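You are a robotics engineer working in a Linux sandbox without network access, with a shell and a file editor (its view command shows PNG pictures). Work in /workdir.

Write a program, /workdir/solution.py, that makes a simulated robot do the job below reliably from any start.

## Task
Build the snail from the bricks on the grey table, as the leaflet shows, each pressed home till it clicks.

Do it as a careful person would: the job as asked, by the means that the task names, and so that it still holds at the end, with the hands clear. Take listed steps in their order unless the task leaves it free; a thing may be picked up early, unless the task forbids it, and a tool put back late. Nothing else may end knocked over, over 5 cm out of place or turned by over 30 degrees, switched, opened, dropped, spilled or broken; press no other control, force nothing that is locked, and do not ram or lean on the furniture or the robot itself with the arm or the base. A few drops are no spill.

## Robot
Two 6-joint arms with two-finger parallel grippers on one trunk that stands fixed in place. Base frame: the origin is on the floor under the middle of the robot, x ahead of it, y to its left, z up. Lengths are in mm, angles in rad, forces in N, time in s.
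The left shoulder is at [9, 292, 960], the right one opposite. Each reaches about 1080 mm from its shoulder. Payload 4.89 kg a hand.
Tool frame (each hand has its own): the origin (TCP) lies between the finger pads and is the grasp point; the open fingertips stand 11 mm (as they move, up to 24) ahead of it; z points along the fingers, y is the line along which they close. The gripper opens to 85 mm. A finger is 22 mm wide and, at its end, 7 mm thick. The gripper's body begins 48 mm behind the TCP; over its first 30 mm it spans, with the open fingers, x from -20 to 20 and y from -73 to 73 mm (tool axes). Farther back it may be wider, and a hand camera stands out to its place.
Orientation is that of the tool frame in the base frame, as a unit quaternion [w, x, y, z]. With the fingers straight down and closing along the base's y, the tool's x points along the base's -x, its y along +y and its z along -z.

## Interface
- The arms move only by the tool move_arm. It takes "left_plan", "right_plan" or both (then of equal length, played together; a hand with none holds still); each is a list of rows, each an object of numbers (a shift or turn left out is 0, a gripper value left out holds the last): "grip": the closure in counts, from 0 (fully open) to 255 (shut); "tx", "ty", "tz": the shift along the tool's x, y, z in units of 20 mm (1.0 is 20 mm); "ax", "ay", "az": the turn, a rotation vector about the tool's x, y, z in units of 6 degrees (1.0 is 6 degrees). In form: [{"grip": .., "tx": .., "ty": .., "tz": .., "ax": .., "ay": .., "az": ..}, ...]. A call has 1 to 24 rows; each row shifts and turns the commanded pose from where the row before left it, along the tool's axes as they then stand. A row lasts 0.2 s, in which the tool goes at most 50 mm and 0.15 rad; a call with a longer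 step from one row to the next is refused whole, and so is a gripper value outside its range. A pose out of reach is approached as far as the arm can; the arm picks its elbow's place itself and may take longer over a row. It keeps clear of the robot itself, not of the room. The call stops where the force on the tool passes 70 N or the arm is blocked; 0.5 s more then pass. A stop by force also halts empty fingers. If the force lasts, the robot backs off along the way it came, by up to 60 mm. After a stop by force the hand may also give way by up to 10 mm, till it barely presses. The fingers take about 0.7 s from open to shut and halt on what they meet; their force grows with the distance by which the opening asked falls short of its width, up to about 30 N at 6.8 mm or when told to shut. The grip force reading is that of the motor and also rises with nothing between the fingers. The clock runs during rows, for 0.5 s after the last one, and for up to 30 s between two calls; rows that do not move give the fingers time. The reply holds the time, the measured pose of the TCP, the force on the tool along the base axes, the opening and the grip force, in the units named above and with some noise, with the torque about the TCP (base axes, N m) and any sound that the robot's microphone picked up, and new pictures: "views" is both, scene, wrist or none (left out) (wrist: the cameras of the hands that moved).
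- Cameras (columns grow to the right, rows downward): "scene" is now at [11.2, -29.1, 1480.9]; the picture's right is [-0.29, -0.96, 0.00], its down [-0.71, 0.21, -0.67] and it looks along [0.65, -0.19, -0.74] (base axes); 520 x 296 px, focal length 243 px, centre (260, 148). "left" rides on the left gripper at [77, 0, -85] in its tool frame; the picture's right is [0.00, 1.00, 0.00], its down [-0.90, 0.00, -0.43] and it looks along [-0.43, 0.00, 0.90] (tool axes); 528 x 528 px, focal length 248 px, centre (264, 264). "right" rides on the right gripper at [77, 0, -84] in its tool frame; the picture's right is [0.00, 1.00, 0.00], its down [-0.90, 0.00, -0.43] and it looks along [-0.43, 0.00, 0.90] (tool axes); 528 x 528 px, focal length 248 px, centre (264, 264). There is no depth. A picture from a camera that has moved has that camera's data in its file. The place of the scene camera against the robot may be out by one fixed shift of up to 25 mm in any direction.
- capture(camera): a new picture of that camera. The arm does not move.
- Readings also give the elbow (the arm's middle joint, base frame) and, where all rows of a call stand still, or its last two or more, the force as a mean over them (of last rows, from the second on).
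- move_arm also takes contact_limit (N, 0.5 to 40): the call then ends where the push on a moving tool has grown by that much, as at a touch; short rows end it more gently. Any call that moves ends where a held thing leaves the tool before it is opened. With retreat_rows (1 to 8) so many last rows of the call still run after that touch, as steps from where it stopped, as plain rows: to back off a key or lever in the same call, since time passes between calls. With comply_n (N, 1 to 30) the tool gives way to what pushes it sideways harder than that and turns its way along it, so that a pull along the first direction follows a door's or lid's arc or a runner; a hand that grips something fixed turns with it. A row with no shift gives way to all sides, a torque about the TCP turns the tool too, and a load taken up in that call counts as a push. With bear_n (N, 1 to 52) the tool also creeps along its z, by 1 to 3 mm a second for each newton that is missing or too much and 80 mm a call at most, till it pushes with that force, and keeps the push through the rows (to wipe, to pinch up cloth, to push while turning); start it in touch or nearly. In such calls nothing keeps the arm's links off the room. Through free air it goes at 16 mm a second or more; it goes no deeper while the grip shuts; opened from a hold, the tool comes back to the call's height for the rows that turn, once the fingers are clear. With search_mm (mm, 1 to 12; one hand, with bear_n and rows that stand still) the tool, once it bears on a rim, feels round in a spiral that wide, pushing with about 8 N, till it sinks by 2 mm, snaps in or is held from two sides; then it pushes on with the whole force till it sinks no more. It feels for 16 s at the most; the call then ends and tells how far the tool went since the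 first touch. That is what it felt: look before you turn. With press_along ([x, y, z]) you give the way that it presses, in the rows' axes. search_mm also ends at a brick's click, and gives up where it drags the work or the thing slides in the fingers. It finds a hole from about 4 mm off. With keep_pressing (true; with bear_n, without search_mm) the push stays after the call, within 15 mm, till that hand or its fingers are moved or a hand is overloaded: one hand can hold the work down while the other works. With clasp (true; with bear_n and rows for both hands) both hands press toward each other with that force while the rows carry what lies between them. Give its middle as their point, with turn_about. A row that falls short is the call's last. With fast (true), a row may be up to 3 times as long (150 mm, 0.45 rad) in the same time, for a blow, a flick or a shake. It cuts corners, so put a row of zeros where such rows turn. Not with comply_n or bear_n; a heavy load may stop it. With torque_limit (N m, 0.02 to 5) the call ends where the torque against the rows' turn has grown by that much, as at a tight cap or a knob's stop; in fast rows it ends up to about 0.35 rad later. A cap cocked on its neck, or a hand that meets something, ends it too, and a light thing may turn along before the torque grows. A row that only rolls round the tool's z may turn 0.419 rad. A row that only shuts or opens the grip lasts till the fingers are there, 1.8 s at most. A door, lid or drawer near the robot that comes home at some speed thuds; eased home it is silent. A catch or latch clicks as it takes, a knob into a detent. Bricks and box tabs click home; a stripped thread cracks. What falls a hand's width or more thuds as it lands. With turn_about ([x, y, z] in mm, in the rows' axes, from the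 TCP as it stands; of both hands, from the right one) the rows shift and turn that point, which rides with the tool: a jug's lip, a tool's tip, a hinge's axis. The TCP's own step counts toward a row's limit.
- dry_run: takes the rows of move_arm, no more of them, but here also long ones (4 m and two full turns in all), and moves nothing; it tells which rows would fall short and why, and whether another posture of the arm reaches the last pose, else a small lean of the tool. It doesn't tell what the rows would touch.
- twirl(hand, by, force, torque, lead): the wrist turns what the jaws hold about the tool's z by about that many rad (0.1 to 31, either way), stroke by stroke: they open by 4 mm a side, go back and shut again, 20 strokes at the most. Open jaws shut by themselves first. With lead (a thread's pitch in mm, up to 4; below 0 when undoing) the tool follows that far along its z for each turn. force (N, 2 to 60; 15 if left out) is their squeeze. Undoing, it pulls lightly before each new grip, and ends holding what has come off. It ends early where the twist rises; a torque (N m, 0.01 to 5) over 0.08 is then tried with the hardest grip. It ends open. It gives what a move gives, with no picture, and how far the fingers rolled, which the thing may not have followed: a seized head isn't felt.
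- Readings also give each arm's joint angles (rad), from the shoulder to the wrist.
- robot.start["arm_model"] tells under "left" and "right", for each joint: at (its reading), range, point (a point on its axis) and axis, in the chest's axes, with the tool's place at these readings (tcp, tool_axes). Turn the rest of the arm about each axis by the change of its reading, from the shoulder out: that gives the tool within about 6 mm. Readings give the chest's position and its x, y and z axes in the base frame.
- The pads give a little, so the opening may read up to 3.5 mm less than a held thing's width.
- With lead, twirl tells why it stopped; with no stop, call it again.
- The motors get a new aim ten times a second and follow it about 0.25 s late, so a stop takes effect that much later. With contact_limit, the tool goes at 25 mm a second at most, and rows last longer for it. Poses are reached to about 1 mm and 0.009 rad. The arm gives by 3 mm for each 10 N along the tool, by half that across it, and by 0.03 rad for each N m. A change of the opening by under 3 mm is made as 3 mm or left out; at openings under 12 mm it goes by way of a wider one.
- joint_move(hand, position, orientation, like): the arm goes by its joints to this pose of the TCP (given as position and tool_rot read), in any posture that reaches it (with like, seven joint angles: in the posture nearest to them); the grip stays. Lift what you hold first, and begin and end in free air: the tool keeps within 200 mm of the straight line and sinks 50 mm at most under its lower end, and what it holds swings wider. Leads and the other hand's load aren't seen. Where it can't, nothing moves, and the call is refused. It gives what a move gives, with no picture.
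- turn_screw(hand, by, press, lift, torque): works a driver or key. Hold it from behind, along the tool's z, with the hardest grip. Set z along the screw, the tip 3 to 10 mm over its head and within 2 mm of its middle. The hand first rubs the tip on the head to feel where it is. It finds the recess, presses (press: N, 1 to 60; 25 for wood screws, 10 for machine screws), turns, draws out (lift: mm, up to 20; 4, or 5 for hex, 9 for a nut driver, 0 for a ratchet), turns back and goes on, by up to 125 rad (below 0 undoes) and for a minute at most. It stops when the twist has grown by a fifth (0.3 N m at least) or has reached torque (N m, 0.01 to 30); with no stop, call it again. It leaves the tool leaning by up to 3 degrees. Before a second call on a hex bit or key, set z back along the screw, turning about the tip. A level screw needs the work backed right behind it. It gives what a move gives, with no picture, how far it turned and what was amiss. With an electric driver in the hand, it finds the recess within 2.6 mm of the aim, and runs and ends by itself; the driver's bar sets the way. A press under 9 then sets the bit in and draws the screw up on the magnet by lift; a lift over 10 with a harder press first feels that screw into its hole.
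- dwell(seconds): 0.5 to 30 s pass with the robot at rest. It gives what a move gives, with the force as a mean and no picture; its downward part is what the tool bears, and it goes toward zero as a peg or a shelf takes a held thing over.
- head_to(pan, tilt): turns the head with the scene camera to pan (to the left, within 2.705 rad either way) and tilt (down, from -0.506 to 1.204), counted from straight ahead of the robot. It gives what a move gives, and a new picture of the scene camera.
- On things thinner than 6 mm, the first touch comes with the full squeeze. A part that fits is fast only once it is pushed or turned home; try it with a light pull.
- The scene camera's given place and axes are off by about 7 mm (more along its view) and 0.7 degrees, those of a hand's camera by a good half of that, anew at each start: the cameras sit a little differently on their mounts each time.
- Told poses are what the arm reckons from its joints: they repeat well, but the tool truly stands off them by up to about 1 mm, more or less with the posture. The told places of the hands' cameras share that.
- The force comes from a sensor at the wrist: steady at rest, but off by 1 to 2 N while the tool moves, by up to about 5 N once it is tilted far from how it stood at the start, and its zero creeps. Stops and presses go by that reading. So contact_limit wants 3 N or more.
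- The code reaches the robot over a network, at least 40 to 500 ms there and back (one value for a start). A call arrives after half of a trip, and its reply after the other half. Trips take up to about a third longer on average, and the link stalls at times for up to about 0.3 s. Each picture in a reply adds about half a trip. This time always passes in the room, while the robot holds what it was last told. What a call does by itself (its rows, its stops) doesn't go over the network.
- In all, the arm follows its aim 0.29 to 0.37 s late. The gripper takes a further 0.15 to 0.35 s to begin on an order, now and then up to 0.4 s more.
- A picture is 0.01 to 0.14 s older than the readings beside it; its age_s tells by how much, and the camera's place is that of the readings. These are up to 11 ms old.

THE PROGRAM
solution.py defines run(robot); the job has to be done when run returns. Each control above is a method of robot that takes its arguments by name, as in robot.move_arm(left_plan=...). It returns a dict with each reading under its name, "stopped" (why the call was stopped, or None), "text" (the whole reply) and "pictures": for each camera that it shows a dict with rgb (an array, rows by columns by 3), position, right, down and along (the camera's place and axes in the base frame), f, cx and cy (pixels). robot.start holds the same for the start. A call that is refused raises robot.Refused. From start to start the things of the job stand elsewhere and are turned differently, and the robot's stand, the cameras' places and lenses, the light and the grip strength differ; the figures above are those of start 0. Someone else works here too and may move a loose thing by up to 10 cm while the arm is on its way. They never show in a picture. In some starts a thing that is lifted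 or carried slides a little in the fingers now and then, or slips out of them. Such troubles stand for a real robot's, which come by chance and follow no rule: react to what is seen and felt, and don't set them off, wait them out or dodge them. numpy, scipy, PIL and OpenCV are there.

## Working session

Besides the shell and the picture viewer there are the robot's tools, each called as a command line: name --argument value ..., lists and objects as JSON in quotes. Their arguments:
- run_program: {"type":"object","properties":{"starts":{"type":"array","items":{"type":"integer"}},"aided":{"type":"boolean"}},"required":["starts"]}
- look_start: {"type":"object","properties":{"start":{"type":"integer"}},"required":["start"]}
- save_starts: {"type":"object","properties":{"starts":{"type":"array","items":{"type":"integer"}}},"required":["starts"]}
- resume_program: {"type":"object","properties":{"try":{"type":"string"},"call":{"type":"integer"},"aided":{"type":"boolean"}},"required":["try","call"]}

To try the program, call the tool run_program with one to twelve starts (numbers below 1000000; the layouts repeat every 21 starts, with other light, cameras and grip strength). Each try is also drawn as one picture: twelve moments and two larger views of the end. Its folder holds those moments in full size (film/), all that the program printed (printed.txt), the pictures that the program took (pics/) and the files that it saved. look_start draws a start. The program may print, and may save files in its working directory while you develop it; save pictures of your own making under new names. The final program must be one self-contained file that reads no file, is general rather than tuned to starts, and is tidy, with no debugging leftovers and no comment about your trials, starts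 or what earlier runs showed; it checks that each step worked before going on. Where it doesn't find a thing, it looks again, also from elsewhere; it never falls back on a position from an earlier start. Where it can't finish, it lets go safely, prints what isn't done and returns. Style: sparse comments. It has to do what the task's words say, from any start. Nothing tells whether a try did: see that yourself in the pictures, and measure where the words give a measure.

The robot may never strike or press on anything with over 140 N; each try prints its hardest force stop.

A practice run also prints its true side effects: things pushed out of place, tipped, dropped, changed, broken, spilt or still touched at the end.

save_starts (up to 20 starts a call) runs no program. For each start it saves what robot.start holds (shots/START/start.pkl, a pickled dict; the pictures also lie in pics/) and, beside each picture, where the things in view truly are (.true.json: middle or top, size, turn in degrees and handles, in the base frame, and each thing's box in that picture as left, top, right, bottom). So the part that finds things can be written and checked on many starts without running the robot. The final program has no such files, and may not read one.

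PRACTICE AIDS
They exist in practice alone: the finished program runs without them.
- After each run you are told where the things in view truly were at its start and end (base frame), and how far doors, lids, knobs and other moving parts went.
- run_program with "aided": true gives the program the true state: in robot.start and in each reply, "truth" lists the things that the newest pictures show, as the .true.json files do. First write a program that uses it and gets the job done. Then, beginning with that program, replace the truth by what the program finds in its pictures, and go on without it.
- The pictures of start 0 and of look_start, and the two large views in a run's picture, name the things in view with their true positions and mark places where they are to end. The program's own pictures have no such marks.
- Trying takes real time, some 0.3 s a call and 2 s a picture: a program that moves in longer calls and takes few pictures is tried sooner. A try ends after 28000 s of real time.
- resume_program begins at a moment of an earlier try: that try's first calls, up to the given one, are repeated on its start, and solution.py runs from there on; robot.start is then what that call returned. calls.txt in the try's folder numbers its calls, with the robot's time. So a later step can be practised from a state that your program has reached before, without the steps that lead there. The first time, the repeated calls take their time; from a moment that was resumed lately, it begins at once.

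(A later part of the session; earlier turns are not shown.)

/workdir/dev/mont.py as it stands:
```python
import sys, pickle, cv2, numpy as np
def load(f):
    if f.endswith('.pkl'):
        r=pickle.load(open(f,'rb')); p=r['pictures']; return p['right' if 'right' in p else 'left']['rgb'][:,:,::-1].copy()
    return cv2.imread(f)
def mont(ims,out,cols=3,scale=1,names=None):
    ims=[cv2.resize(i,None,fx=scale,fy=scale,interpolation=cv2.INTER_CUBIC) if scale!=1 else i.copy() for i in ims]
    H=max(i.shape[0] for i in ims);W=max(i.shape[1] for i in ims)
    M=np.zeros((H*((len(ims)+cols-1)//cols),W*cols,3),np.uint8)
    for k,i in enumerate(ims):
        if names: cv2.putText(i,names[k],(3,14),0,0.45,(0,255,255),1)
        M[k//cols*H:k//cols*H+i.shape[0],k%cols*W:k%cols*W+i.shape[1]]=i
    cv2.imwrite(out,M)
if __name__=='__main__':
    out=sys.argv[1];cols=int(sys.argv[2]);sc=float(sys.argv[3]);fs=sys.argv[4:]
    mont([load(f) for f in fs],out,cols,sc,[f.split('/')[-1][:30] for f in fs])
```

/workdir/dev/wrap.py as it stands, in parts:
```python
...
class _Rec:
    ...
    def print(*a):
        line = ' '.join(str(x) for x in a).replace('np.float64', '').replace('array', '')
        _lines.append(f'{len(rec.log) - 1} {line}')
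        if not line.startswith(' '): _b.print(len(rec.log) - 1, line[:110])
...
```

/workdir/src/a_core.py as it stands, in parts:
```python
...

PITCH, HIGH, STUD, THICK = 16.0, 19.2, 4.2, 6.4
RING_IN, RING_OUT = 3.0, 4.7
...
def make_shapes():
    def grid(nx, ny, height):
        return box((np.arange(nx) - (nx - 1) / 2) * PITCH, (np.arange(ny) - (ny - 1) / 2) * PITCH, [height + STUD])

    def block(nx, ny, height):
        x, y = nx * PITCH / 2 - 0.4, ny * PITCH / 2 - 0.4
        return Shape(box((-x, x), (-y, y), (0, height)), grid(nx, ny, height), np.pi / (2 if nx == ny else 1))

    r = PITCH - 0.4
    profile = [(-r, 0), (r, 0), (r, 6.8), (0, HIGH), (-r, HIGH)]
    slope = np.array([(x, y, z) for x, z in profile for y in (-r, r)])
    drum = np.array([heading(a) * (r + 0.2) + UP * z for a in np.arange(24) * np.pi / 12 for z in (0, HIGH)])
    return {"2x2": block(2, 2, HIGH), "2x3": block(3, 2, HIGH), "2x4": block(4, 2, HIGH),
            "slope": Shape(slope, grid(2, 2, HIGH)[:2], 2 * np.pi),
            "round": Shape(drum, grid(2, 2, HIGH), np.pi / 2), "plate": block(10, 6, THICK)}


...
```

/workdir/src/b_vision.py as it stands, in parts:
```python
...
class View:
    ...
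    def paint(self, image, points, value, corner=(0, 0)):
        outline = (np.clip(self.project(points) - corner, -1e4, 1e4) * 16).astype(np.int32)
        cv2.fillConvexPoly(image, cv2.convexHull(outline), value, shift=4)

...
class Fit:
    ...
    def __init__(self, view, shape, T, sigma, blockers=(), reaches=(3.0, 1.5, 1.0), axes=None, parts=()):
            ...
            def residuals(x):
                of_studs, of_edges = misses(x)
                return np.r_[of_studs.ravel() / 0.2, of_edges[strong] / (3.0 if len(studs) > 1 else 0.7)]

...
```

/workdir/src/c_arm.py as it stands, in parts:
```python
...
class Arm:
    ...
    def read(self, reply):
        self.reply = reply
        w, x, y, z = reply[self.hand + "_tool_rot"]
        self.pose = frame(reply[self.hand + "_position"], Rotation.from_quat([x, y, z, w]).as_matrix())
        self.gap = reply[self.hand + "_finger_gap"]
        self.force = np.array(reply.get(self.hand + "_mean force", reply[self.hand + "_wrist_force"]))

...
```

```bash
cd /workdir && cat src/f_build.py; cat mk.sh dev/wrap.py dev/ed.py
```

```text
# ---------------------------------------------------------------- building

OPENING, DEPTH = 46, 4.7


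def backed(T, distance):
    return T @ frame(-UP * distance)


class Step:
    """One brick of the snail, with its seat in the plate's frame and its grips in its own."""

    def __init__(self, colour, kind, along, layer, spin, press):
        self.colour, self.kind, self.shape, self.layer = colour, kind, SHAPES[kind], layer
        self.pose = flat(along, 0, THICK + layer * HIGH, spin)
        self.press = np.array([press, 0, HIGH + STUD])
        place = self.shape.middle + (max(press, 13 - self.shape.size[0] / 2), 0, fingertip(32) - DEPTH)
        self.grips = [tool_pose(place, yaw) for yaw in (0, np.pi)]

    def __str__(self):
        return f"{self.colour} {self.kind}"


class Builder(Worker):
    def __init__(self, robot, hand):
        super().__init__(robot, hand)
        self.steps = [Step(*entry) for entry in SNAIL]

    def prepare(self, target):
        self.first_plate(self.scout(target))
        for _ in range(5):
            try:
                if self.calibrate(self.feel_level()):
                    self.search(lambda: not self.table.missing())
                    return
            except Mishap as mishap:
                print("again:", mishap)
            self.find_plate()
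        raise GiveUp("the plate could not be measured")

    def seat_grips(self, step, plate):
        """The step's grips with which the hand has room at its seat."""
        skip = [*self.table.loose, *self.table.built]
        return [grip for grip in step.grips
                if self.slack([raised(plate @ step.pose @ grip, h) for h in (6, 45)], OPENING, skip) > 7]

    def workable(self, plate):
        return all(self.seat_grips(step, plate) for step in self.steps[len(self.table.built):])

    def move_plate(self):
        """Slides the plate to the nearest place where the hand has room and reach all over it."""
        table, shape = self.table, SHAPES["plate"]
        corners, options = apply(table.plate, shape.corners), []
        for drag in sorted(box(np.arange(-195, 200, 15), np.arange(-195, 200, 15), [0]), key=norm)[1:]:
            swept = planes_of(np.vstack([corners, corners + drag]) * (1, 1, 9) - UP * (8 * table.level + 20))
            if (table.carries((corners + drag)[:, :2], 25).all() and len(options) < 25
                    and outside(table.leaflet.planes, corners + drag).min() > 20
                    and all(self.workable(frame(drag - unit(drag) * spare) @ table.plate) for spare in (15, 0))):
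                in_way = [b for b in table.loose if outside(swept, apply(b.pose, b.shape.edge)).min() < 8]
                options.append((norm(drag) + 80 * len(in_way), drag, in_way, swept))
        if not options:
            raise GiveUp("there is no room for the plate")
        _, drag, in_way, swept = min(options, key=lambda option: option[0])
        if in_way:
            return self.relocate(in_way[0], swept)
        self.fingers_on_plate(drag)
        self.shift(raised(self.arm.aim, -5))
        self.shift(frame(drag) @ self.arm.aim, 10)
        table.plate = frame(drag) @ table.plate
        self.shift(raised(self.arm.aim, 45))
        self.find_plate()

    def plain_grasps(self, brick, step, grips):
        """Grasps from above that suit the seat, the least turning first."""
        arm, options = self.arm, []
        for grip, yaw in itertools.product(grips, np.arange(0, 6, brick.shape.symmetry)):
            pose = brick.pose @ flat(0, 0, 0, yaw)
            T = pose @ grip
            room = self.slack([raised(T, h) for h in (0, 15, 40)], OPENING, [brick])
            if room > 2:
                now, there, seat = (arm.posture(P)[2] for P in (arm.aim, T, self.table.plate @ step.pose @ grip))
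                blind = abs(apply(step.pose @ grip, self.camera[:3, 3])[0]) > 100
                options.append((abs(there - now) + abs(seat - there) + 3 * blind - room, T, inv(T) @ pose))
        return [option[1:] for option in sorted(options, key=lambda option: option[0])]

    def any_grasps(self, brick):
        """All clear grasps, the plainest first: tool pose, the brick's pose in the hand, width and opening."""
        shape, options = brick.shape, []
        middle = apply(brick.pose, shape.middle - (2.6 * (brick.kind == "slope"), 0, 0))
        for axis, side in itertools.product(range(3), (1, -1)):
            across, width = brick.pose[:3, axis] * side, shape.size[axis] + STUD * (axis == 2)
            if abs(across[2]) > 0.3 or axis == 2:
                continue
            yaw, wedge = np.arctan2(-across[0], across[1]), brick.kind == "slope" and axis == 0
            for pitch, skew, depth in itertools.product(np.arange(-7, 8) * 0.14, (0, -0.2, 0.2, -0.4, 0.4),
                                                        (DEPTH + 4 * wedge, 1.5, -1.5)):
                square, T = (backed(tool_pose(middle, yaw + s, pitch), fingertip(width) - depth) for s in (0, skew))
                cost = abs(pitch) + 0.3 * (pitch > 0) + 2 * abs(skew) - depth / 15 + width / 100 + 2 * wedge
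                opening = min(width / np.cos(skew) + 22 * abs(skew) + 14, 85)
                options.append((cost, T, inv(square) @ brick.pose, width, opening))
        for _, T, hold, width, opening in sorted(options, key=lambda option: option[0]):
            if all(self.slack([backed(T, d) for d in (0, 15, 40)], gap, [brick]) > 2 for gap in (width, opening)):
                yield T, hold, width, opening

    def take(self, brick, T, hold, width=32, opening=OPENING):
        arm, table, planned = self.arm, self.table, brick.pose
        self.travel(backed(T, 38), gap=opening, look=True)
        if self.see() is not brick.seen:
            if brick in table.loose and self.look_at(brick.middle, 190):
                if self.see() is not brick.seen and brick in table.loose:
                    table.loose.remove(brick)
            if brick not in table.loose:
                raise Mishap(f"the {brick.colour} {brick.kind} is not where it was")
            self.travel(backed(T, 38), gap=opening)
        T = brick.pose @ inv(planned) @ T
        if self.slack([T], opening, [brick]) < 1:
            raise Mishap("no room for the fingers")
        self.shift(backed(T, 20))
        if self.shift(T, 4, contact_limit=5):
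            self.shift(backed(T, 40))
            raise Mishap("the fingers met something")
        self.grasp(brick, hold, width)
        table.loose.remove(brick)
        self.shift(raised(arm.aim, 38), 20)

    def grasp(self, brick, hold, width):
        arm = self.arm
        arm.grip(0)
        if abs(arm.gap - width) > 3.5:
            arm.grip(min(width + 20, 85))
            self.shift(backed(arm.aim, 40))
            raise Mishap(f"the grip missed the {brick.colour} {brick.kind}")
        self.held, self.hold = brick, inv(arm.pose) @ arm.aim @ hold

    def release(self, gap=OPENING, look=False):
        self.held = None
        self.arm.grip(gap, look)

    def free_spots(self, brick, keep_off):
        table, radius = self.table, norm(brick.shape.size[:2]) / 2
        spots = apply(table.leaflet.foot, box(np.arange(-700, 701, 20), np.arange(-400, 101, 20), [3]))
        spots = spots[table.carries(spots[:, :2]) & (abs(norm(spots - self.arm.base) - 700) < 200)]
        things = [(b.shape, b.pose) for b in table.loose if b is not brick] + [(SHAPES["plate"], table.plate)]
        room = [outside(shape.planes, apply(inv(T), spots)) for shape, T in things]
        room += [outside(planes, spots) - 20 for planes in (table.leaflet.planes, *keep_off)]
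        room = np.min(room, axis=0) - radius
        cost = norm(spots - brick.middle) - 12 * room.clip(max=30)
        return [spots[k] - UP * 3 for k in np.argsort(cost) if room[k] > 6][:12]

    def relocate(self, brick, *keep_off):
        """Carries a brick to a free place where it can be taken from above."""
        table = self.table
        step = next((s for s in self.steps[len(table.built):] if str(s) == f"{brick.colour} {brick.kind}"), None)
        grips, spots = self.seat_grips(step, table.plate) or step.grips, self.free_spots(brick, keep_off)
        for T, hold, width, opening in itertools.islice(self.any_grasps(brick), 40):
            for spot, change in itertools.product(spots, sorted(np.arange(-5, 7) * np.pi / 6, key=abs)):
                pose = flat(*spot, yaw_of(brick.pose) + change)
                down, old = pose @ inv(hold), brick.pose
                if self.slack([down, raised(down, 30), backed(down, 40)], opening, [brick]) > 2:
                    brick.pose = pose
                    fit = self.plain_grasps(brick, step, grips)
                    brick.pose = old
                    if fit:
                        self.take(brick, T, hold, width, opening)
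                        return self.set_down(pose, width)
        raise GiveUp(f"the {brick.colour} {brick.kind} cannot be taken")

    def set_down(self, pose, width):
        arm, brick = self.arm, self.held
        self.travel(raised(pose @ inv(self.hold), 38), look=True)
        self.check_hold(self.view())
        down = pose @ inv(self.hold)
        self.shift(raised(down, 8))
        self.shift(raised(down, -5), 1.5, contact_limit=3)
        self.release(min(width + 14, 85))
        brick.pose = pose
        self.table.add(brick)
        self.shift(backed(arm.aim, 40), look=True)
        self.see()

    def fit_between_fingers(self, view, shape, T, sigma, reaches):
        view.paint(view.free, apply(T, shape.outline), 1)
        fit = Fit(view, shape, T, sigma, self.table.structure(), reaches, frame(T[:3, 3], self.arm.pose[:3, :3]))
        return fit.T if fit.stud_share > 0.7 and fit.edge_share > 0.4 else None

    def check_hold(self, view):
        """Measures how the brick sits between the fingers; small changes of depth and tilt are taken for noise."""
        shape, before = self.held.shape, self.arm.pose @ self.hold
        spin = 0.15 if self.held.kind == "round" else 0.015
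        T = self.fit_between_fingers(view, shape, before, (4, 1.5, 4, 0.01, 0.15, spin), (5, 3, 1.5, 1))
        if T is None:
            return False
        print("   hold", (inv(before) @ T)[:3, 3], 100 * rotvec((inv(before) @ T)[:3, :3]))  #DEV
        if abs(T[2, 3] - before[2, 3]) < 1.5 and norm(T[:3, 2] - before[:3, 2]) < 0.05:
            steady = self.fit_between_fingers(view, shape, before, (4, 1.5, 0.15, 0.003, 0.003, spin), (4, 1.5, 1))
            T = T if steady is None else steady
        self.hold = inv(self.arm.pose) @ T
        return True

    def hover(self, step, height, aside=0.0):
        return self.table.plate @ frame([aside, 0, height]) @ step.pose @ inv(self.hold)

    def offset(self, step, pose):
        """A brick's pose against its seat: the shift in the base axes, and the worst miss of its corners."""
        seat = self.table.plate @ step.pose
        corners = step.shape.corners[step.shape.corners[:, 2] == 0]
        misses = apply(pose, corners) - apply(seat, corners)
        return misses.mean(0), round(norm(misses[:, :2]).max(), 2)

    def sight(self):
        """One picture for both the held brick and the plate."""
        view = self.view()
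        if not self.check_hold(view):
            raise Mishap("the brick has shifted in the fingers")
        self.table.update(view, [(self.held.shape, self.arm.pose @ self.hold)])
        if not self.table.plate_seen:
            raise Mishap("the plate has moved")

    def align(self, step):
        """Brings the held brick just over its studs, keeping off a neighbour on the way down."""
        arm, table = self.arm, self.table
        beside = [part.pose[0, 3] for part in table.built if part.layer == step.layer]
        aside = 2 * np.sign(step.pose[0, 3] - beside[0]) if beside else 0
        for _ in range(4):
            self.travel(self.hover(step, 34, aside), look=True)
            self.sight()
            if self.offset(step, arm.pose @ self.hold)[1] < 12:
                break
        self.shift(self.hover(step, 28, aside))
        if self.shift(self.hover(step, 8, aside), 4, contact_limit=5, look=True) and not self.clicked():
            raise Mishap("the brick met something on its way down")

    def centre(self, step):
        arm = self.arm
        self.sight()
        self.shift(self.hover(step, 6.5))
        for _ in range(3):
            miss = self.offset(step, arm.pose @ self.hold)[0] * (1, 1, 0)
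            if abs(miss).max() < 0.55:
                break
            self.shift(frame(-np.round(miss * 0.95)) @ arm.aim)

    def measure(self, step, pose, home=False):
        """Where a brick lies that is home, or that rests somewhere on the studs of its seat."""
        view = self.view()
        self.table.update(view, [(step.shape, pose)])
        seat = self.table.plate @ step.pose
        if home:
            pose = self.fit_between_fingers(view, step.shape, seat, (1, 1, 0.01, 1e-4, 1e-4, 0.005), (2, 1))
        else:
            pose = self.fit_between_fingers(view, step.shape, frame([*pose[:2, 3], seat[2, 3] + 2.5], pose[:3, :3]),
                                            (4, 4, 2, 0.02, 0.02, 0.2), (6, 3, 1.5, 1))
        print("   measure", home, self.table.plate_seen, pose is not None and self.offset(step, pose))  #DEV
        return pose if self.table.plate_seen else None

    def clicked(self):
        return "click" in str(self.arm.reply.get("heard"))

    def press_top(self, step):
        """Presses on the studs with shut fingers; returns whether it clicked."""
        arm = self.arm
        top = frame(apply(self.table.plate @ step.pose, step.press) + UP * fingertip(0), arm.aim[:3, :3])
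        self.shift(raised(top, 16))
        arm.grip(0)
        self.shift(raised(top, -26), 2.5, contact_limit=38)
        clicked = self.clicked()
        print("   top", clicked, round(arm.pose[2, 3] - top[2, 3], 1))  #DEV
        self.shift(raised(top, 12))
        self.shift(raised(top, 12), gap=OPENING, look=True)
        return clicked

    def press_held(self, step):
        """Presses the brick onto its studs with the fingers; returns whether the studs have entered."""
        arm = self.arm
        self.centre(step)
        print("   hover", self.offset(step, arm.pose @ self.hold))  #DEV
        self.shift(raised(arm.aim, -16), 1.5, contact_limit=14, look=True)
        print("   press", self.clicked(), self.offset(step, arm.pose @ self.hold))  #DEV
        if self.clicked():
            return True
        pose = self.measure(step, arm.pose @ self.hold)
        if pose is not None:
            self.hold = inv(arm.pose) @ pose
        shift, miss = self.offset(step, arm.pose @ self.hold)
        if shift[2] > 3.1 and miss < 1.6:
            circle = [frame(heading(k * np.pi / 6) * 1.4 - UP * (1.5 + k / 7)) @ arm.aim for k in range(13)]
            self.move(circle + [raised(arm.aim, -d) for d in np.arange(3, 17, 1.5)], contact_limit=14, look=True)
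            print("   wiggle", self.clicked(), self.offset(step, arm.pose @ self.hold))  #DEV
        return shift[2] < 2 or miss < 1.6

    def seat(self, step):
        """Presses the held brick home, in the fingers or else from above."""
        arm, brick = self.arm, self.held
        self.align(step)
        for _ in range(4):
            if self.clicked() or self.press_held(step):
                pose, clicked = arm.pose @ self.hold, self.clicked()
                self.release(look=clicked)
                if clicked or self.press_top(step):
                    return self.count_in(step)
                pose = self.measure(step, pose)
                if pose is None:
                    raise Mishap(f"the {step} left its seat")
                if self.offset(step, pose)[0][2] < 1.5:
                    self.press_top(step)
                    return self.count_in(step)
                self.shift(pose @ inv(self.hold), 8)
                self.grasp(brick, self.hold, 32)
            self.shift(raised(arm.pose, 6), look=True)
        raise Mishap(f"the {step} did not go home")

    def count_in(self, step):
        """Bricks click with a little play, so the seats on this one follow where it has come to sit."""
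        table = self.table
        pose = self.measure(step, table.plate @ step.pose, home=True)
        if pose is not None:
            change = inv(table.plate) @ pose @ inv(step.pose)
            for part in [step, *(s for s in self.steps if s.layer > step.layer
                                 and abs(s.pose[0, 3] - step.pose[0, 3]) < step.shape.size[0] / 2)]:
                part.pose = change @ part.pose
        table.built.append(step)
        self.shift(raised(self.arm.aim, 28))

    def advance(self):
        """Does the next thing that the next brick needs."""
        table = self.table
        step = self.steps[len(table.built)]

        def bricks():
            return [brick for brick in table.loose if (brick.colour, brick.kind) == (step.colour, step.kind)]

        if not self.workable(table.plate):
            print("move plate")  #DEV
            return self.move_plate()
        if not self.search(bricks, table.lost_at):
            raise GiveUp(f"the {step} was not found")
        grips = self.seat_grips(step, table.plate)
        for brick in sorted(bricks(), key=lambda b: norm(b.middle - table.plate[:3, 3])):
            for T, hold in self.plain_grasps(brick, step, grips)[:1]:
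                print(" take", step, self.arm.reply["time_s"])  #DEV
                self.take(brick, T, hold)
                return self.seat(step)
        print("relocate", step)  #DEV
        self.relocate(min(bricks(), key=lambda b: norm(b.middle - self.arm.base)))

    def recover(self):
        """Gets clear, makes sure of the plate and frees the hand."""
        arm, table = self.arm, self.table
        self.shift(raised(arm.pose, max(table.level + 90 - arm.pose[2, 3], 25)))
        self.find_plate()
        if self.held:
            spots = self.free_spots(self.held, [])
            self.set_down(flat(*spots[0], yaw_of(arm.pose @ self.hold)), arm.gap)
        self.search(lambda: not table.missing(), table.lost_at)

    def build(self):
        troubled = False
        for _ in range(26):
            try:
                self.recover() if troubled else self.advance()
                troubled = False
            except Mishap as mishap:
                print("again:", mishap, self.arm.reply["time_s"])
                troubled = True
            if len(self.table.built) == len(self.steps):
                return


def find_work(robot):
    """Roughly where the green plate lies, from the head's camera."""
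    reply = robot.start
    for pan in (None, -0.7, 0.7, 0):
        if pan is not None:
            reply = robot.head_to(pan=pan, tilt=0.8)
        view = View(reply["pictures"]["scene"])
        _, _, stats, middles = cv2.connectedComponentsWithStats(np.uint8(view.colour == COLOURS.index("green")))
        places, areas = view.on_level(middles[1:], 750), stats[1:, cv2.CC_STAT_AREA]
        areas = areas * (norm(places[:, :2]) < 1300)
        if len(areas) and areas.max() > 40:
            places = places[areas > 0.4 * areas.max()]
            return places[norm(places[:, :2]).argmin()]
    raise GiveUp("the plate was not found")


def run(robot):
    target = find_work(robot)
    hand, idle = ("left", "right") if target[1] > 0 else ("right", "left")
    other = Arm(robot, idle)
    other.go(frame([330, np.sign(other.base[1]) * 130, 1250], other.pose[:3, :3]))
    builder = Builder(robot, hand)
    builder.prepare(target)
    t = builder.table; print(' level', round(t.level, 2), 'mount', builder.mount[:3, 3], 'leaflet', len(builder.sheet_views[1][0]), t.leaflet.foot[:3, 3], np.degrees(yaw_of(t.leaflet.foot)).round(1), t.leaflet.printed.round(), np.degrees(np.arcsin(t.leaflet.face[2, 2])).round(1), t.missing(), builder.arm.reply['time_s'])  #DEV
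    builder.build()
    builder.shift(raised(builder.arm.aim, 60), look=True)
#!/bin/sh
cd /workdir
if [ "$1" = final ]; then cat src/*.py | grep -v '#DEV' > solution.py; else cat src/*.py $1 dev/wrap.py > solution.py; fi
python -c "import solution" && wc -l solution.py


import pickle as _pickle, time as _time, builtins as _b
np.set_printoptions(precision=2, suppress=True, linewidth=200)
_lines = []
class _Rec:
    def __init__(self, robot):
        self._r, self.start, self.Refused, self.log, self.truth = robot, robot.start, robot.Refused, [], {}
        self._add('start', {}, robot.start)
    def _add(self, name, kw, r):
        d = dict(r); d.pop('text', None)
        if d.get('pictures'): d['pictures'] = {c: {k: (v if k != 'rgb' else None) for k, v in p.items()} for c, p in d['pictures'].items()}
        self.log.append((name, kw, d))
    def __getattr__(self, name):
        def f(**kw):
            r = getattr(self._r, name)(**kw); self._add(name, kw, r); return r
        return f
_run = run
def run(robot):
    global print
    rec = _Rec(robot)
    def print(*a):
        line = ' '.join(str(x) for x in a).replace('np.float64', '').replace('array', '')
        _lines.append(f'{len(rec.log) - 1} {line}')
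        if not line.startswith(' '): _b.print(len(rec.log) - 1, line[:110])
    try: _run(rec)
    except GiveUp as e: print("GIVEUP", e)
    finally:
        _pickle.dump(rec.log, open('log.pkl', 'wb')); open('full.txt', 'w').write('\n'.join(_lines) + '\n')
def sub(f,a,b,n=1):
    f='/workdir/src/'+{'a':'a_core','b':'b_vision','c':'c_arm','d':'d_table','e':'e_hand','f':'f_build'}[f]+'.py'
    s=open(f).read(); assert s.count(a)>=1,(f,a); open(f,'w').write(s.replace(a,b,n))
def cut(f,a,b,new):
    """replace from the text a up to (not including) the text b"""
    f='/workdir/src/'+{'a':'a_core','b':'b_vision','c':'c_arm','d':'d_table','e':'e_hand','f':'f_build'}[f]+'.py'
    s=open(f).read(); i=s.index(a); j=s.index(b,i+1) if b else len(s); open(f,'w').write(s[:i]+new+s[j:])
```

```bash
cd /workdir && cat dev/replay.py dev/fv.py dev/dump.py; ls /tmp/*.pkl
```

```text
"""python dev/replay.py RUN [stop_call]: replays the try's own solution.py (or CUR=1: the current one) on its replies."""
import sys, os, pickle, glob, cv2, numpy as np
sys.path[:0]=['/workdir','/workdir/dev']
class End(Exception): pass
def loadlog(run):
    a,_,b=str(run).partition(":"); d=glob.glob(f"/workdir/runs/{int(a):03d}_start{b or chr(42)}")[0]; log=pickle.load(open(d+'/log.pkl','rb'))
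    files={c:sorted(glob.glob(f'{d}/pics/*_{c}.png'),key=lambda f:int(os.path.basename(f).split('_')[0])) for c in('left','right','scene')}
    for n,k,r in log:
        for c,p in (r.get('pictures') or {}).items(): p['file']=files[c].pop(0)
    return d,log
def rgb(r):
    for p in (r.get('pictures') or {}).values():
        if p['rgb'] is None: p['rgb']=cv2.imread(p['file'])[:,:,::-1].copy()
    return r
class Robot:
    class Refused(Exception): pass
    def __init__(s,log,stop=10**9): s.log,s.k,s.stop=log,0,stop; s.start=rgb(log[0][2])
    def __getattr__(s,name):
        def f(**kw):
            s.k+=1
            if s.k>=len(s.log) or s.k>s.stop: raise End()
            n,k,r=s.log[s.k]
            if n!=name or set(k)!=set(kw): print('DIVERGED at',s.k,n,name); raise End()
            return rgb(r)
        return f
def play(run,stop=10**9,cur=False,patch=None):
    d,log=loadlog(run); src=open('/workdir/solution.py' if cur else d+'/solution.py').read().split('import pickle as _pickle')[0]
    G={}; exec(compile(src,'sol','exec'),G); np.set_printoptions(precision=2,suppress=True,linewidth=200)
    init=G['Builder'].__init__
    def i2(self,*a): init(self,*a); G['B']=self
    G['Builder'].__init__=i2; G['rob']=Robot(log,stop)
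    if patch: patch(G)
    try: G['run'](G['rob'])
    except End: pass
    except Exception as e: print('EXC',repr(e))
    return G
def calls(run,a=0,b=10**9):
    d,log=loadlog(run)
    for i,(n,k,r) in list(enumerate(log))[a:b]:
        if n=='start': continue
        h='left' if 'left_plan' in k else 'right'; rows=k.get(h+'_plan',[]); o={x:y for x,y in k.items() if 'plan' not in x and x!='views'}
        g=[x['grip'] for x in rows if 'grip' in x]
        print(i,n[:4],len(rows),*(['g',g[0]] if g else []),*o.values(),r.get(h+'_position'),r.get(h+'_finger_gap'),r.get(h+'_wrist_force'),r.get('heard') or '',(r.get('stopped') or '')[20:70],'PIC' if r.get('pictures') else '')
def pics(run,ks,out='/workdir/pics/m1.png',cols=3,scale=1,crop=None):
    from mont import mont
    d,log=loadlog(run); ims=[cv2.imread(list(log[k][2]['pictures'].values())[-1]['file']) for k in ks]
    if crop: ims=[i[crop[1]:crop[3],crop[0]:crop[2]] for i in ims]
    mont(ims,out,cols,scale,[str(k) for k in ks])
def draw(v,fits,c=None,half=80,k=4):
    im=v.rgb[:,:,::-1].astype(np.uint8).copy(); im[v.free==0,2]+=40
    im=cv2.resize(im,None,fx=k,fy=k,interpolation=cv2.INTER_CUBIC)
    P=lambda p:tuple(((np.array(p)+0.5)*k-0.5).round().astype(int).tolist())
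    for f in fits:
        pts,nr,px,st,e,s=f.dbg
        for p,q,s_ in zip(v.project(pts@f.T[:3,:3].T+f.T[:3,3]),px,st):
            cv2.circle(im,P(p),1,(255,255,0),-1)
            if s_: cv2.circle(im,P(q),1,(0,0,255),-1)
        for p in f.pixels: cv2.circle(im,P(p),2,(0,255,255),-1)
    if c is None: return im
    a=np.clip(np.array(P(c))-half*k,0,528*k-2*half*k); return im[a[1]:a[1]+2*half*k,a[0]:a[0]+2*half*k]
def spy(G):
    """records every Fit in G['fits'] as (call, view, shape name, fit)"""
    G['fits']=[]; init=G['Fit'].__init__; names={id(s):n for n,s in G['SHAPES'].items()}
    def i2(self,view,shape,*a,**k): init(self,view,shape,*a,**k); G['fits'].append((G['rob'].k,view,names.get(id(shape)),self)); del G['fits'][:-150]
    G['Fit'].__init__=i2
if __name__=='__main__':
    a=sys.argv
    if a[1]=='calls': calls(a[2],*map(int,a[3:]))
    elif a[1]=='pics': pics(a[2],[int(x) for x in a[3:]])
    else: play(a[1],*map(int,a[2:]),cur=bool(os.environ.get('CUR')))
"""python dev/fv.py RUN:START call... : fits of bricks near the tool at these calls"""
import sys; sys.path[:0]=['/workdir/dev']
from replay import *
from mont import mont
ks=[int(a) for a in sys.argv[2:]]; ims=[]; names=[]
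def patch(G):
    spy(G); G['print']=lambda *a:None
    init=G['Fit'].__init__
    def i2(f,v,shape,T,*a,**kw):
        init(f,v,shape,T,*a,**kw); k,_,n,_=G['fits'][-1]
        if k in ks and (os.environ.get('ALL') or n!='plate' and np.linalg.norm(f.T[:2,3]-v.tool[:2,3])<25 or n=='plate' and os.environ.get('PL')):
            D=G['inv'](T)@f.T
            print(k,n,'due',f.due,'ids',len(f.ids),'edges',f.edge_count,round(f.edge_share,2),'moved',D[:3,3],100*G['rotvec'](D[:3,:3]))
            ims.append(draw(v,[f],v.project(f.T[:3,3]+[0,0,15]),*((130,2) if n=='plate' else (65,4)))); names.append(f'{k} {n}')
    G['Fit'].__init__=i2
G=play(sys.argv[1],max(ks),cur=bool(os.environ.get('CUR')),patch=patch)
if ims: mont(ims[:9],'pics/m1.png',3,1,names)
import sys; sys.path[:0]=['/workdir/dev']
from replay import *
out=[]
def patch(G):
    G['print']=lambda *a:None
    m=G['Builder'].check_hold
    def m2(self,view):
        before=self.hold; r=m(self,view); out.append((G['rob'].k,self.arm.reply['pictures'][self.arm.hand],self.mount,self.arm.pose,self.arm.gap,self.held.kind,self.held.colour,before,self.hold)); return r
    G['Builder'].check_hold=m2
for run in sys.argv[1:]:
    out.clear(); play(run,patch=patch)
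    pickle.dump(out,open(f'/tmp/hold_{run}.pkl','wb'))
/tmp/hold_12:10.pkl
/tmp/hold_12:11.pkl
/tmp/hold_12:12.pkl
/tmp/hold_12:13.pkl
/tmp/hold_12:14.pkl
/tmp/hold_12:15.pkl
/tmp/hold_12:5.pkl
/tmp/hold_12:7.pkl
/tmp/hold_12:8.pkl
/tmp/hold_12:9.pkl
/tmp/meas_10.pkl
/tmp/meas_11:0.pkl
/tmp/meas_11:1.pkl
/tmp/meas_11:12.pkl
/tmp/meas_11:15.pkl
/tmp/meas_11:2.pkl
```

View /workdir/start0/pics/000_scene.png

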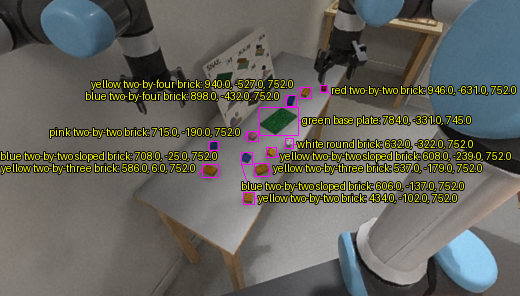

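```bash
cd /workdir && ls runs/012_start13 runs/012_start13/film; cat runs/012_start13/full.txt; cat runs/012_start2/full.txt | tail -50
```

```text
runs/012_start13:
calls.txt
film
film.png
full.txt
log.pkl
pics
printed.txt
solution.py

runs/012_start13/film:
00_0s.png
01_25s.png
02_53s.png
03_79s.png
04_104s.png
05_136s.png
06_178s.png
07_225s.png
08_284s.png
09_354s.png
10_442s.png
11_544s.png
5 again: the plate has moved
20  level 739.86 mount [1.33 4.53 2.21] leaflet 161 [ 899.57 -243.12  739.86] -45.2 201.0 16.2 [] 65.9
20  take yellow 2x4 65.9
26    hold [-0.17  0.42 -0.13] [ 0.   -0.07 -0.79]
28    hold [0.14 0.26 0.1 ] [ 0.06 -0.07 -0.11]
29    hover (([-0.27, -0.03,  6.72]), (0.28))
30    press False (([-0.21,  0.24,  2.92]), (0.33))
30    measure False True (([ 0.16, -0.05,  2.8 ]), (0.19))
34    top False 0.1
36    measure False True (([-0.07,  0.34,  0.69]), (0.37))
39    top True 0.1
41    measure True True (([0.04, 0.03, 0.  ]), (0.07))
42  take yellow slope 120.3
48    hold [ 1.59 -0.03 -0.93] [-0.07 -0.08 -0.42]
50    hold [ 0.91 -0.08 -1.09] [-0.14 -0.54 -0.04]
51    hover (([-0.42,  0.14,  6.51]), (0.48))
52    press True (([ 0.1 ,  0.39, -0.59]), (0.41))
53    measure True True (([ 0.24, -0.18,  0.  ]), (0.3))
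54  take yellow 2x3 151.3
60    hold [-0.54  0.63 -2.57] [-0.1  -0.5  -0.34]
62    hold [ 0.04 -0.11 -0.2 ] [-0.05 -0.2   0.05]
63    hover (([-0.36,  0.07,  6.72]), (0.44))
64    press False (([ 0.  , -0.06,  2.32]), (0.13))
64    measure False True (([ 0.3 , -0.28,  2.37]), (0.43))
68    top True -0.3
70    measure True True (([-0.01,  0.11,  0.  ]), (0.14))
71 relocate blue 2x4
78    hold [ 0.38 -0.58 -2.03] [ 0.61 -0.08 -0.17]
82  take blue 2x4 220.1
88    hold [-0.04 -0.02 -0.35] [ 0.58 -0.01 -1.37]
90    hold [-0.02  0.23 -0.06] [ 0.66  0.1  -0.07]
91    hover (([-0.14, -0.36,  7.15]), (0.58))
92    press False (([-0.01, -0.44,  2.25]), (0.56))
92    measure False True (([-0.13,  0.21,  2.15]), (0.33))
96    top True -0.5
98    measure True True (([-0.06, -0.11,  0.  ]), (0.21))
99  take yellow 2x2 260.3
105    hold [-0.2  -0.11 -0.97] [ 0.37 -2.1  -0.44]
107    hold [ 1.25  0.17 -1.  ] [ 0.23 -1.78  0.45]
108    hover (([0.2 , 0.36, 6.07]), (0.43))
109    press True (([ 0.08,  0.3 , -0.04]), (0.34))
110    measure True True (([-0.06, -0.12, -0.  ]), (0.16))
111  take red 2x2 292.1
118    hold [-1.91 -0.87 -0.34] [ 0.18  0.89 -0.58]
120    hold [-0.52  0.29 -0.47] [ 0.22  0.54 -0.11]
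121    hover (([-0.26, -0.12,  6.12]), (0.35))
122    press True (([-0.11,  0.16, -0.59]), (0.25))
123    measure True True (([ 0.26, -0.3 , -0.  ]), (0.41))
124  take pink 2x2 325.5
130    hold [-0.64  0.49 -0.55] [ 0.26  0.69 -0.38]
132    hold [-0.49  0.18 -0.44] [ 0.34  0.47 -0.12]
133    hover (([-0.19,  0.04,  6.64]), (0.23))
134    press True (([-0.22, -0.11, -0.36]), (0.25))
135    measure True True (([ 0.15, -0.14,  0.  ]), (0.21))
136  take yellow 2x3 355.9
143    hold [-1.35 -0.31 -3.03] [ 0.23  4.5  -0.18]
145    hold [-0.11  0.18  0.22] [0.18 0.11 0.26]
146    hover (([-0.22,  0.44,  7.26]), (0.53))
147    press True (([ 0.11,  0.15, -0.62]), (0.23))
148    measure True True (([ 0.17, -0.13,  0.01]), (0.26))
149  take blue slope 390.3
155    hold [ 0.66  0.31 -0.56] [-0.2  -0.03  0.39]
157    hold [ 0.01 -0.16 -0.72] [-0.13  0.45  0.11]
158    hover (([0.15, 0.28, 6.2 ]), (0.46))
159    press True (([ 0.25, -0.02, -0.6 ]), (0.4))
160    measure True True (([-0.04, -0.08, -0.  ]), (0.11))
161  take blue slope 422.3
167    hold [-0.67  0.32 -0.35] [ 0.32 -1.43 -0.55]
169    hold [1.68 0.05 1.  ] [ 0.2  -7.29 -0.24]
170    hover (([ 0.11, -0.32,  6.85]), (0.36))
171    press False (([0.59, 0.01, 1.75]), (0.61))
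171    measure False True (([ 0.66, -0.31,  1.26]), (0.97))
175    top True 0.1
177    measure True True (([ 0.29,  0.18, -0.01]), (0.36))
178  take white round 466.2
183 again: the white round left the fingers 478.7
186  take white round 488.9
192 again: the white round left the fingers 502.8
195  take white round 511.2
201    hold [ 0.78 -0.08 -0.13] [-0.18 -2.85  0.44]
203    hold [ 0.78 -0.   -0.26] [-0.19 -2.73  0.29]
204    hover (([0.18, 0.07, 6.98]), (0.25))
205    press True (([ 0.24,  0.04, -0.32]), (0.3))
206    measure True True (([ 0.18,  0.18, -0.  ]), (0.3))
115    measure False True (([1.49, 0.31, 3.85]), (1.58))
116    wiggle False (([ 1.66, -0.5 ,  3.95]), (1.85))
120    top False 4.2
122    measure False True (([-0.75,  1.7 ,  3.89]), (2.03))
125    hold [ 0.06 -0.7   0.33] [-0.43 -0.57  0.41]
126    hover (([-0.19, -0.26,  6.64]), (0.35))
127    press False (([-0.49, -0.16,  3.94]), (0.57))
127    measure False True (([-0.49, -0.48,  4.04]), (0.78))
128    wiggle False (([ 0.8 , -0.92, -0.26]), (1.31))
132    top True 0.5
134    measure True True (([-0.03, -0.03,  0.  ]), (0.07))
135  take red 2x2 290.9
141    hold [-1.22 -0.49 -1.01] [0.02 1.01 0.07]
143    hold [-1.06  0.14 -0.75] [-0.01  0.59 -0.07]
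144    hover (([ 0.27, -0.  ,  6.67]), (0.34))
145    press False (([ 0.17, -0.  ,  4.37]), (0.24))
145    measure False True (([-0.29, -0.14,  3.58]), (0.38))
146    wiggle True (([ 0.09, -0.86, -0.62]), (0.92))
147    measure True True (([-0.01,  0.57, -0.  ]), (0.62))
148  take pink 2x2 321.3
154    hold [ 0.28 -0.55 -0.26] [-0.38  0.33 -0.22]
156    hold [-0.56  0.15  0.12] [-0.37  0.27 -0.01]
157    hover (([ 0.51, -0.27,  6.66]), (0.61))
158    press False (([ 0.61, -0.17,  3.96]), (0.67))
158    measure False True (([ 0.65, -0.31,  4.02]), (0.72))
159    wiggle True (([ 1.22, -1.46, -0.17]), (1.9))
160    measure True True (([0.09, 0.6 , 0.  ]), (0.63))
161  take yellow 2x3 349.2
168    hold [ 0.99 -0.41 -0.61] [-0.04 -2.08 -0.1 ]
170    hold [ 0.35  0.55 -0.64] [ 0.19 -1.4   0.02]
171    hover (([ 0.05, -0.37,  6.67]), (0.45))
172    press True (([ 0.46, -0.19,  0.3 ]), (0.58))
173    measure True False (([ 1.05, -0.15, -0.  ]), (1.09))
174  take blue slope 377.2
180    hold [ 1.26 -0.33 -1.11] [ 0.12 -0.47  0.31]
180 again: the plate has moved 390.6
182 again: no clear way 393.4
184 again: no clear way 396.2
187 again: no clear way 401.1
189 again: no clear way 404.3
191 again: no clear way 407.1
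193 again: no clear way 410.0
195 again: no clear way 412.9
197 again: no clear way 415.7
200 again: no clear way 420.6
202 again: no clear way 423.6
204 again: no clear way 426.4
206 again: no clear way 429.3
209 again: no clear way 434.1
211 again: no clear way 437.2
```

```bash
cd /workdir && cat > dev/holdcal.py <<'EOF'
import sys, pickle, glob; sys.path[:0]=['/workdir/dev','/workdir']
import numpy as np
np.set_printoptions(precision=2,suppress=True,linewidth=200)
def load(*subs):
    src=''.join(open(f).read() for f in sorted(glob.glob('/workdir/src/*.py')))
    for a,b in subs:
        assert a in src,a
        src=src.replace(a,b)
    G={}; exec(compile(src,'sol','exec'),G); return G
data=[]
for f in sorted(glob.glob('/tmp/hold_12*.pkl')):
    prev=None
    for e in pickle.load(open(f,'rb')):
        k,pic,mount,tool,gap,kind,colour,before,after=e
        first=prev is None or k-prev>4; prev=k
        if first: b0=before
        data.append((f[13:-4],k,first,pic,mount,tool,gap,kind,colour,b0))
def run(G,sig=(4,1.5,4,0.01,0.15,0.015),only=None):
    out=[]
    for s,k,first,pic,mount,tool,gap,kind,colour,b0 in data:
        if only and kind not in only: continue
        v=G['View'](pic,mount,tool,gap); shape=G['SHAPES'][kind]; T=tool@b0
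        v.paint(v.free,G['apply'](T,shape.outline),1)
        A=G['frame'](T[:3,3],tool[:3,:3])
        f=G['Fit'](v,shape,T,sig if kind!='round' else (*sig[:5],0.15),(),(5,3,1.5,1),A)
        D=G['inv'](A)@f.T@G['inv'](T)@A
        out.append((s,k,first,kind,colour,np.r_[D[:3,3],100*G['rotvec'](D[:3,:3])],f.stud_share,f.edge_share,f))
    return out
def report(out):
    for kind in ('2x2','2x3','2x4','slope','round'):
        X=np.array([o[5] for o in out if o[3]==kind])
        if len(X): print(f'{kind:6}',len(X),'med',np.median(X,0),'mad',1.48*np.median(abs(X-np.median(X,0)),0),'edge',np.mean([o[7] for o in out if o[3]==kind]).round(2))
if __name__=='__main__':
    print('base'); report(run(load()))
    for lip in (6.4,6.0): print('lip',lip); report(run(load(('(r, 6.8)',f'(r, {lip})')),only=['slope']))
    for st in (3.8,4.0,4.5): print('stud',st); report(run(load(('19.2, 4.2, 6.4',f'19.2, {st}, 6.4'))))
EOF
time python dev/holdcal.py
```

```text
base
2x2    63 med [-0.52 -0.06  0.31 -0.03 -0.95 -0.03] mad [0.66 0.53 0.41 0.25 1.17 0.56] edge 0.96
2x3    42 med [-0.01 -0.15  0.27 -0.06 -0.81  0.09] mad [0.85 0.54 0.71 0.34 0.43 0.42] edge 0.95
2x4    48 med [ 0.12  0.09  0.1  -0.11 -0.1   0.28] mad [0.58 0.88 0.33 0.2  0.38 0.64] edge 0.98
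slope  66 med [-0.29 -0.12  0.71 -0.16  0.8   0.27] mad [0.99 0.6  0.61 0.2  2.62 0.55] edge 0.95
round  20 med [-0.69 -0.05  0.34  0.15 -1.85 -0.11] mad [1.61 0.58 0.55 0.12 1.33 0.57] edge 0.86
lip 6.4
slope  66 med [-0.38 -0.13  0.61 -0.16  0.21  0.26] mad [1.02 0.59 0.61 0.2  3.32 0.56] edge 0.95
lip 6.0
slope  66 med [-0.5  -0.13  0.61 -0.15 -0.45  0.28] mad [1.06 0.59 0.55 0.22 3.57 0.59] edge 0.95
stud 3.8
2x2    63 med [-0.46 -0.06 -0.13 -0.03 -0.77 -0.02] mad [0.69 0.54 0.43 0.23 1.29 0.55] edge 0.93
2x3    42 med [ 0.05 -0.15 -0.17 -0.05 -0.71  0.09] mad [0.86 0.55 0.69 0.34 0.4  0.44] edge 0.94
2x4    48 med [ 0.15  0.09 -0.34 -0.12 -0.04  0.26] mad [0.61 0.88 0.32 0.2  0.44 0.65] edge 0.98
slope  66 med [-0.06 -0.13  0.24 -0.14  1.84  0.26] mad [1.06 0.62 0.63 0.22 2.74 0.49] edge 0.95
round  20 med [-0.59 -0.05 -0.1   0.16 -1.67 -0.15] mad [1.66 0.57 0.55 0.1  1.46 0.61] edge 0.86
stud 4.0
2x2    63 med [-0.46 -0.07  0.07 -0.03 -0.84 -0.03] mad [0.66 0.52 0.41 0.26 1.2  0.56] edge 0.95
2x3    42 med [ 0.03 -0.15  0.04 -0.06 -0.77  0.09] mad [0.83 0.55 0.7  0.34 0.39 0.43] edge 0.95
2x4    48 med [ 0.14  0.09 -0.12 -0.11 -0.08  0.27] mad [0.58 0.88 0.33 0.19 0.41 0.63] edge 0.98
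slope  66 med [-0.17 -0.13  0.48 -0.16  1.29  0.27] mad [1.07 0.6  0.61 0.22 2.69 0.53] edge 0.95
round  20 med [-0.64 -0.05  0.12  0.17 -1.76 -0.11] mad [1.62 0.58 0.56 0.09 1.44 0.57] edge 0.87
stud 4.5
2x2    63 med [-0.61 -0.06  0.63 -0.02 -1.16 -0.03] mad [0.66 0.54 0.42 0.3  1.15 0.56] edge 0.96
2x3    42 med [-0.08 -0.15  0.59 -0.07 -0.88  0.09] mad [0.88 0.53 0.67 0.35 0.47 0.43] edge 0.95
2x4    48 med [ 0.08  0.1   0.41 -0.14 -0.15  0.28] mad [0.54 0.87 0.31 0.2  0.38 0.64] edge 0.98
slope  66 med [-0.47 -0.13  0.91 -0.16 -0.09  0.29] mad [1.   0.58 0.61 0.22 2.67 0.5 ] edge 0.95
round  20 med [-0.71 -0.05  0.65  0.14 -2.01 -0.14] mad [1.56 0.57 0.56 0.12 1.21 0.56] edge 0.86
real	1m2.259s
user	1m1.434s
sys	0m1.204s
```

```bash
cd /workdir && cat > dev/holdcal2.py <<'EOF'
from holdcal import *
for w in (1.5,0.7):
  for lip in (6.8,6.4):
    print('w',w,'lip',lip); o=run(load(('(3.0 if len(studs) > 1 else 0.7)',f'(3.0 if len(studs) > 2 else {w})'),('(r, 6.8)',f'(r, {lip})')),only=['slope']); report(o)
    X=np.array([x[5] for x in o]); print(np.sort(X[:,4]).round(1)[[0,1,2,3,-4,-3,-2,-1]], np.sort(X[:,2]).round(1)[[0,1,2,3,-4,-3,-2,-1]])
for sp in (0.03,0.02):
    print('sp',sp);o=run(load(('(r, 6.8)','(r, 6.4)')),sig=(4,1.5,4,0.01,sp,0.015)); report(o)
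    for x in o:
        if abs(x[5][2]-0.3)>1.2 or abs(x[5][4])>4: print(x[:8])
EOF
cd dev && time python holdcal2.py
```

```text
w 1.5 lip 6.8
slope  66 med [-0.08 -0.15  0.29 -0.1   0.63  0.23] mad [0.97 0.67 0.56 0.22 2.41 0.4 ] edge 0.96
[-6.9 -3.8 -2.9 -2.7  4.7  4.8  5.1  5.2] [-1.5 -1.2 -0.9 -0.7  1.2  1.2  1.4  1.5]
w 1.5 lip 6.4
slope  66 med [-0.22 -0.16  0.24 -0.1   0.14  0.23] mad [1.04 0.67 0.54 0.23 3.43 0.4 ] edge 0.96
[-7.7 -4.5 -3.8 -3.3  5.3  5.5  5.5  6.1] [-1.4 -1.3 -0.6 -0.6  1.1  1.2  1.3  1.4]
w 0.7 lip 6.8
slope  66 med [ 0.07 -0.17 -0.04 -0.14  0.35  0.11] mad [1.   0.8  0.6  0.39 2.24 0.57] edge 0.95
[-7.7 -3.8 -2.8 -2.6  4.   4.1  4.4  6.5] [-5.1 -1.4 -1.1 -1.   0.8  1.   1.2  1.2]
w 0.7 lip 6.4
slope  66 med [ 0.14 -0.18 -0.2  -0.11 -0.03  0.15] mad [0.94 0.79 0.55 0.37 3.22 0.59] edge 0.95
[-8.4 -4.6 -3.7 -3.4  4.8  4.8  5.2  6.6] [-6.1 -2.7 -1.5 -1.2  1.   1.   1.1  1.2]
sp 0.03
2x2    63 med [-0.44 -0.06  0.29 -0.03 -0.85  0.01] mad [0.67 0.52 0.37 0.22 1.03 0.55] edge 0.97
2x3    42 med [ 0.01 -0.14  0.25 -0.06 -0.78  0.09] mad [0.84 0.54 0.68 0.34 0.41 0.42] edge 0.95
2x4    48 med [ 0.12  0.09  0.1  -0.12 -0.1   0.28] mad [0.58 0.88 0.34 0.2  0.37 0.64] edge 0.98
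slope  66 med [-0.48 -0.14  0.53 -0.15  0.12  0.26] mad [0.83 0.63 0.55 0.21 1.58 0.53] edge 0.96
round  20 med [-0.59 -0.05  0.3   0.14 -1.57 -0.14] mad [1.48 0.59 0.45 0.1  1.08 0.57] edge 0.87
('12', 170, True, 'slope', 'blue', array([-2.37, -1.23,  1.81, -0.26, -0.19,  0.  ]), np.float64(1.0), np.float64(0.9629629629629629))
('12', 172, False, 'slope', 'blue', array([-1.87, -1.33,  2.38, -0.36,  0.07,  0.28]), np.float64(1.0), np.float64(0.9629629629629629))
('13', 60, True, '2x3', 'yellow', array([ 0.55,  0.64,  2.56,  0.1 , -0.48,  0.34]), np.float64(1.0), np.float64(0.9830508474576272))
('13', 62, False, '2x3', 'yellow', array([ 0.58,  0.54,  2.71,  0.1 , -0.58,  0.28]), np.float64(1.0), np.float64(0.9230769230769231))
('13', 78, True, '2x4', 'blue', array([-0.48,  0.58,  2.01,  0.49,  0.07,  0.4 ]), np.float64(1.0), np.float64(1.0))
('13', 143, True, '2x3', 'yellow', array([ 1.22, -0.31,  3.11, -0.22,  4.21,  0.19]), np.float64(1.0), np.float64(1.0))
('13', 145, False, '2x3', 'yellow', array([ 1.29, -0.15,  2.93, -0.35,  4.34, -0.05]), np.float64(1.0), np.float64(0.9846153846153847))
('8', 176, False, 'slope', 'blue', array([-1.03, -0.26,  1.53, -0.15,  1.  ,  0.23]), np.float64(1.0), np.float64(0.9838709677419355))
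sp 0.02
2x2    63 med [-0.41 -0.07  0.25 -0.02 -0.74  0.  ] mad [0.54 0.52 0.37 0.2  0.86 0.54] edge 0.97
2x3    42 med [-0.   -0.14  0.24 -0.06 -0.74  0.09] mad [0.81 0.54 0.67 0.31 0.4  0.43] edge 0.95
2x4    48 med [ 0.12  0.09  0.09 -0.13 -0.1   0.28] mad [0.58 0.88 0.34 0.2  0.36 0.63] edge 0.99
slope  66 med [-0.5  -0.14  0.51 -0.16  0.07  0.27] mad [0.83 0.63 0.58 0.22 0.94 0.51] edge 0.96
round  20 med [-0.48 -0.04  0.24  0.13 -1.3  -0.11] mad [1.44 0.57 0.47 0.11 0.9  0.57] edge 0.89
('12', 170, True, 'slope', 'blue', array([-2.36, -1.23,  1.82, -0.26, -0.15,  0.  ]), np.float64(1.0), np.float64(0.9629629629629629))
('12', 172, False, 'slope', 'blue', array([-1.88, -1.33,  2.37, -0.36,  0.06,  0.28]), np.float64(1.0), np.float64(0.9629629629629629))
('13', 60, True, '2x3', 'yellow', array([ 0.57,  0.64,  2.55,  0.1 , -0.44,  0.34]), np.float64(1.0), np.float64(0.9830508474576272))
('13', 62, False, '2x3', 'yellow', array([ 0.6 ,  0.54,  2.69,  0.1 , -0.54,  0.28]), np.float64(1.0), np.float64(0.9230769230769231))
('13', 78, True, '2x4', 'blue', array([-0.48,  0.58,  2.01,  0.49,  0.06,  0.4 ]), np.float64(1.0), np.float64(1.0))
('13', 143, True, '2x3', 'yellow', array([ 1.03, -0.31,  3.27, -0.25,  3.89,  0.21]), np.float64(1.0), np.float64(1.0))
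('13', 145, False, '2x3', 'yellow', array([ 1.12, -0.14,  3.06, -0.37,  4.05, -0.03]), np.float64(1.0), np.float64(0.9846153846153847))
('8', 176, False, 'slope', 'blue', array([-1.11, -0.26,  1.54, -0.16,  0.6 ,  0.25]), np.float64(1.0), np.float64(0.967741935483871))
real	0m40.846s
user	0m40.780s
sys	0m0.501s
```

```bash
cd /workdir && grep -l search_mm dev/*.py runs/*/solution.py; grep -n "search_mm" dev/*.py runs/00*/calls.txt | cut -c1-220 | head; grep -h -A3 "wiggle" runs/012*/full.txt | grep -E "wiggle|top" | head -40; for r in runs/012*; do echo $r $(grep -c "press True" $r/full.txt) $(grep -c "press False" $r/full.txt) $(grep -c wiggle $r/full.txt) $(grep -c "top False" $r/full.txt); done
```

```text
dev/e5.py
runs/007_start4/solution.py
dev/e5.py:58:        opt = dict(search_mm=3) if mode == 'search' else {}
dev/e5.py:66:        opt = dict(search_mm=3) if mode == 'topsearch' else {}
40    wiggle False (([ 1.53, -0.29,  3.31]), (1.68))
44    top True 0.0
64    wiggle False (([1.11, 0.71, 4.13]), (1.35))
68    top False 4.4
78    wiggle True (([ 0.54, -0.18,  0.13]), (0.6))
32    wiggle False (([1.04, 0.69, 2.78]), (1.39))
36    top True 0.1
192    wiggle True (([ 0.51, -0.22, -0.27]), (0.63))
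92    wiggle False (([ 1.14, -0.95,  3.27]), (1.56))
96    top True 0.1
133    wiggle True (([ 0.36, -0.24, -1.  ]), (0.56))
29    wiggle False (([ 0.04, -0.82,  4.07]), (0.89))
33    top True 0.2
116    wiggle False (([ 1.66, -0.5 ,  3.95]), (1.85))
120    top False 4.2
128    wiggle False (([ 0.8 , -0.92, -0.26]), (1.31))
132    top True 0.5
146    wiggle True (([ 0.09, -0.86, -0.62]), (0.92))
159    wiggle True (([ 1.22, -1.46, -0.17]), (1.9))
89    wiggle False (([ 1.2 , -0.46,  2.97]), (1.3))
93    top True 0.3
34    wiggle False (([ 1.13, -1.08,  3.15]), (1.62))
38    top True 0.1
66    wiggle False (([ 0.72, -0.93,  3.27]), (1.24))
70    top True 0.4
182    wiggle True (([ 1.37,  0.88, -0.94]), (1.85))
138    wiggle True (([ 0.51, -0.88, -0.91]), (1.02))
166    wiggle True (([ 1.06,  0.14, -0.95]), (1.12))
181    wiggle False (([ 1.62, -0.69,  3.14]), (1.79))
185    top False 4.1
runs/012_start10 7 5 3 1
runs/012_start11 8 3 1 0
runs/012_start12 6 5 1 0
runs/012_start13 7 4 0 1
runs/012_start14 7 4 0 1
runs/012_start15 6 5 2 1
runs/012_start2 1 8 5 1
runs/012_start3 0 0 0 0
runs/012_start5 7 5 1 1
runs/012_start7 7 4 3 0
runs/012_start8 6 6 3 1
runs/012_start9 7 4 0 0
```

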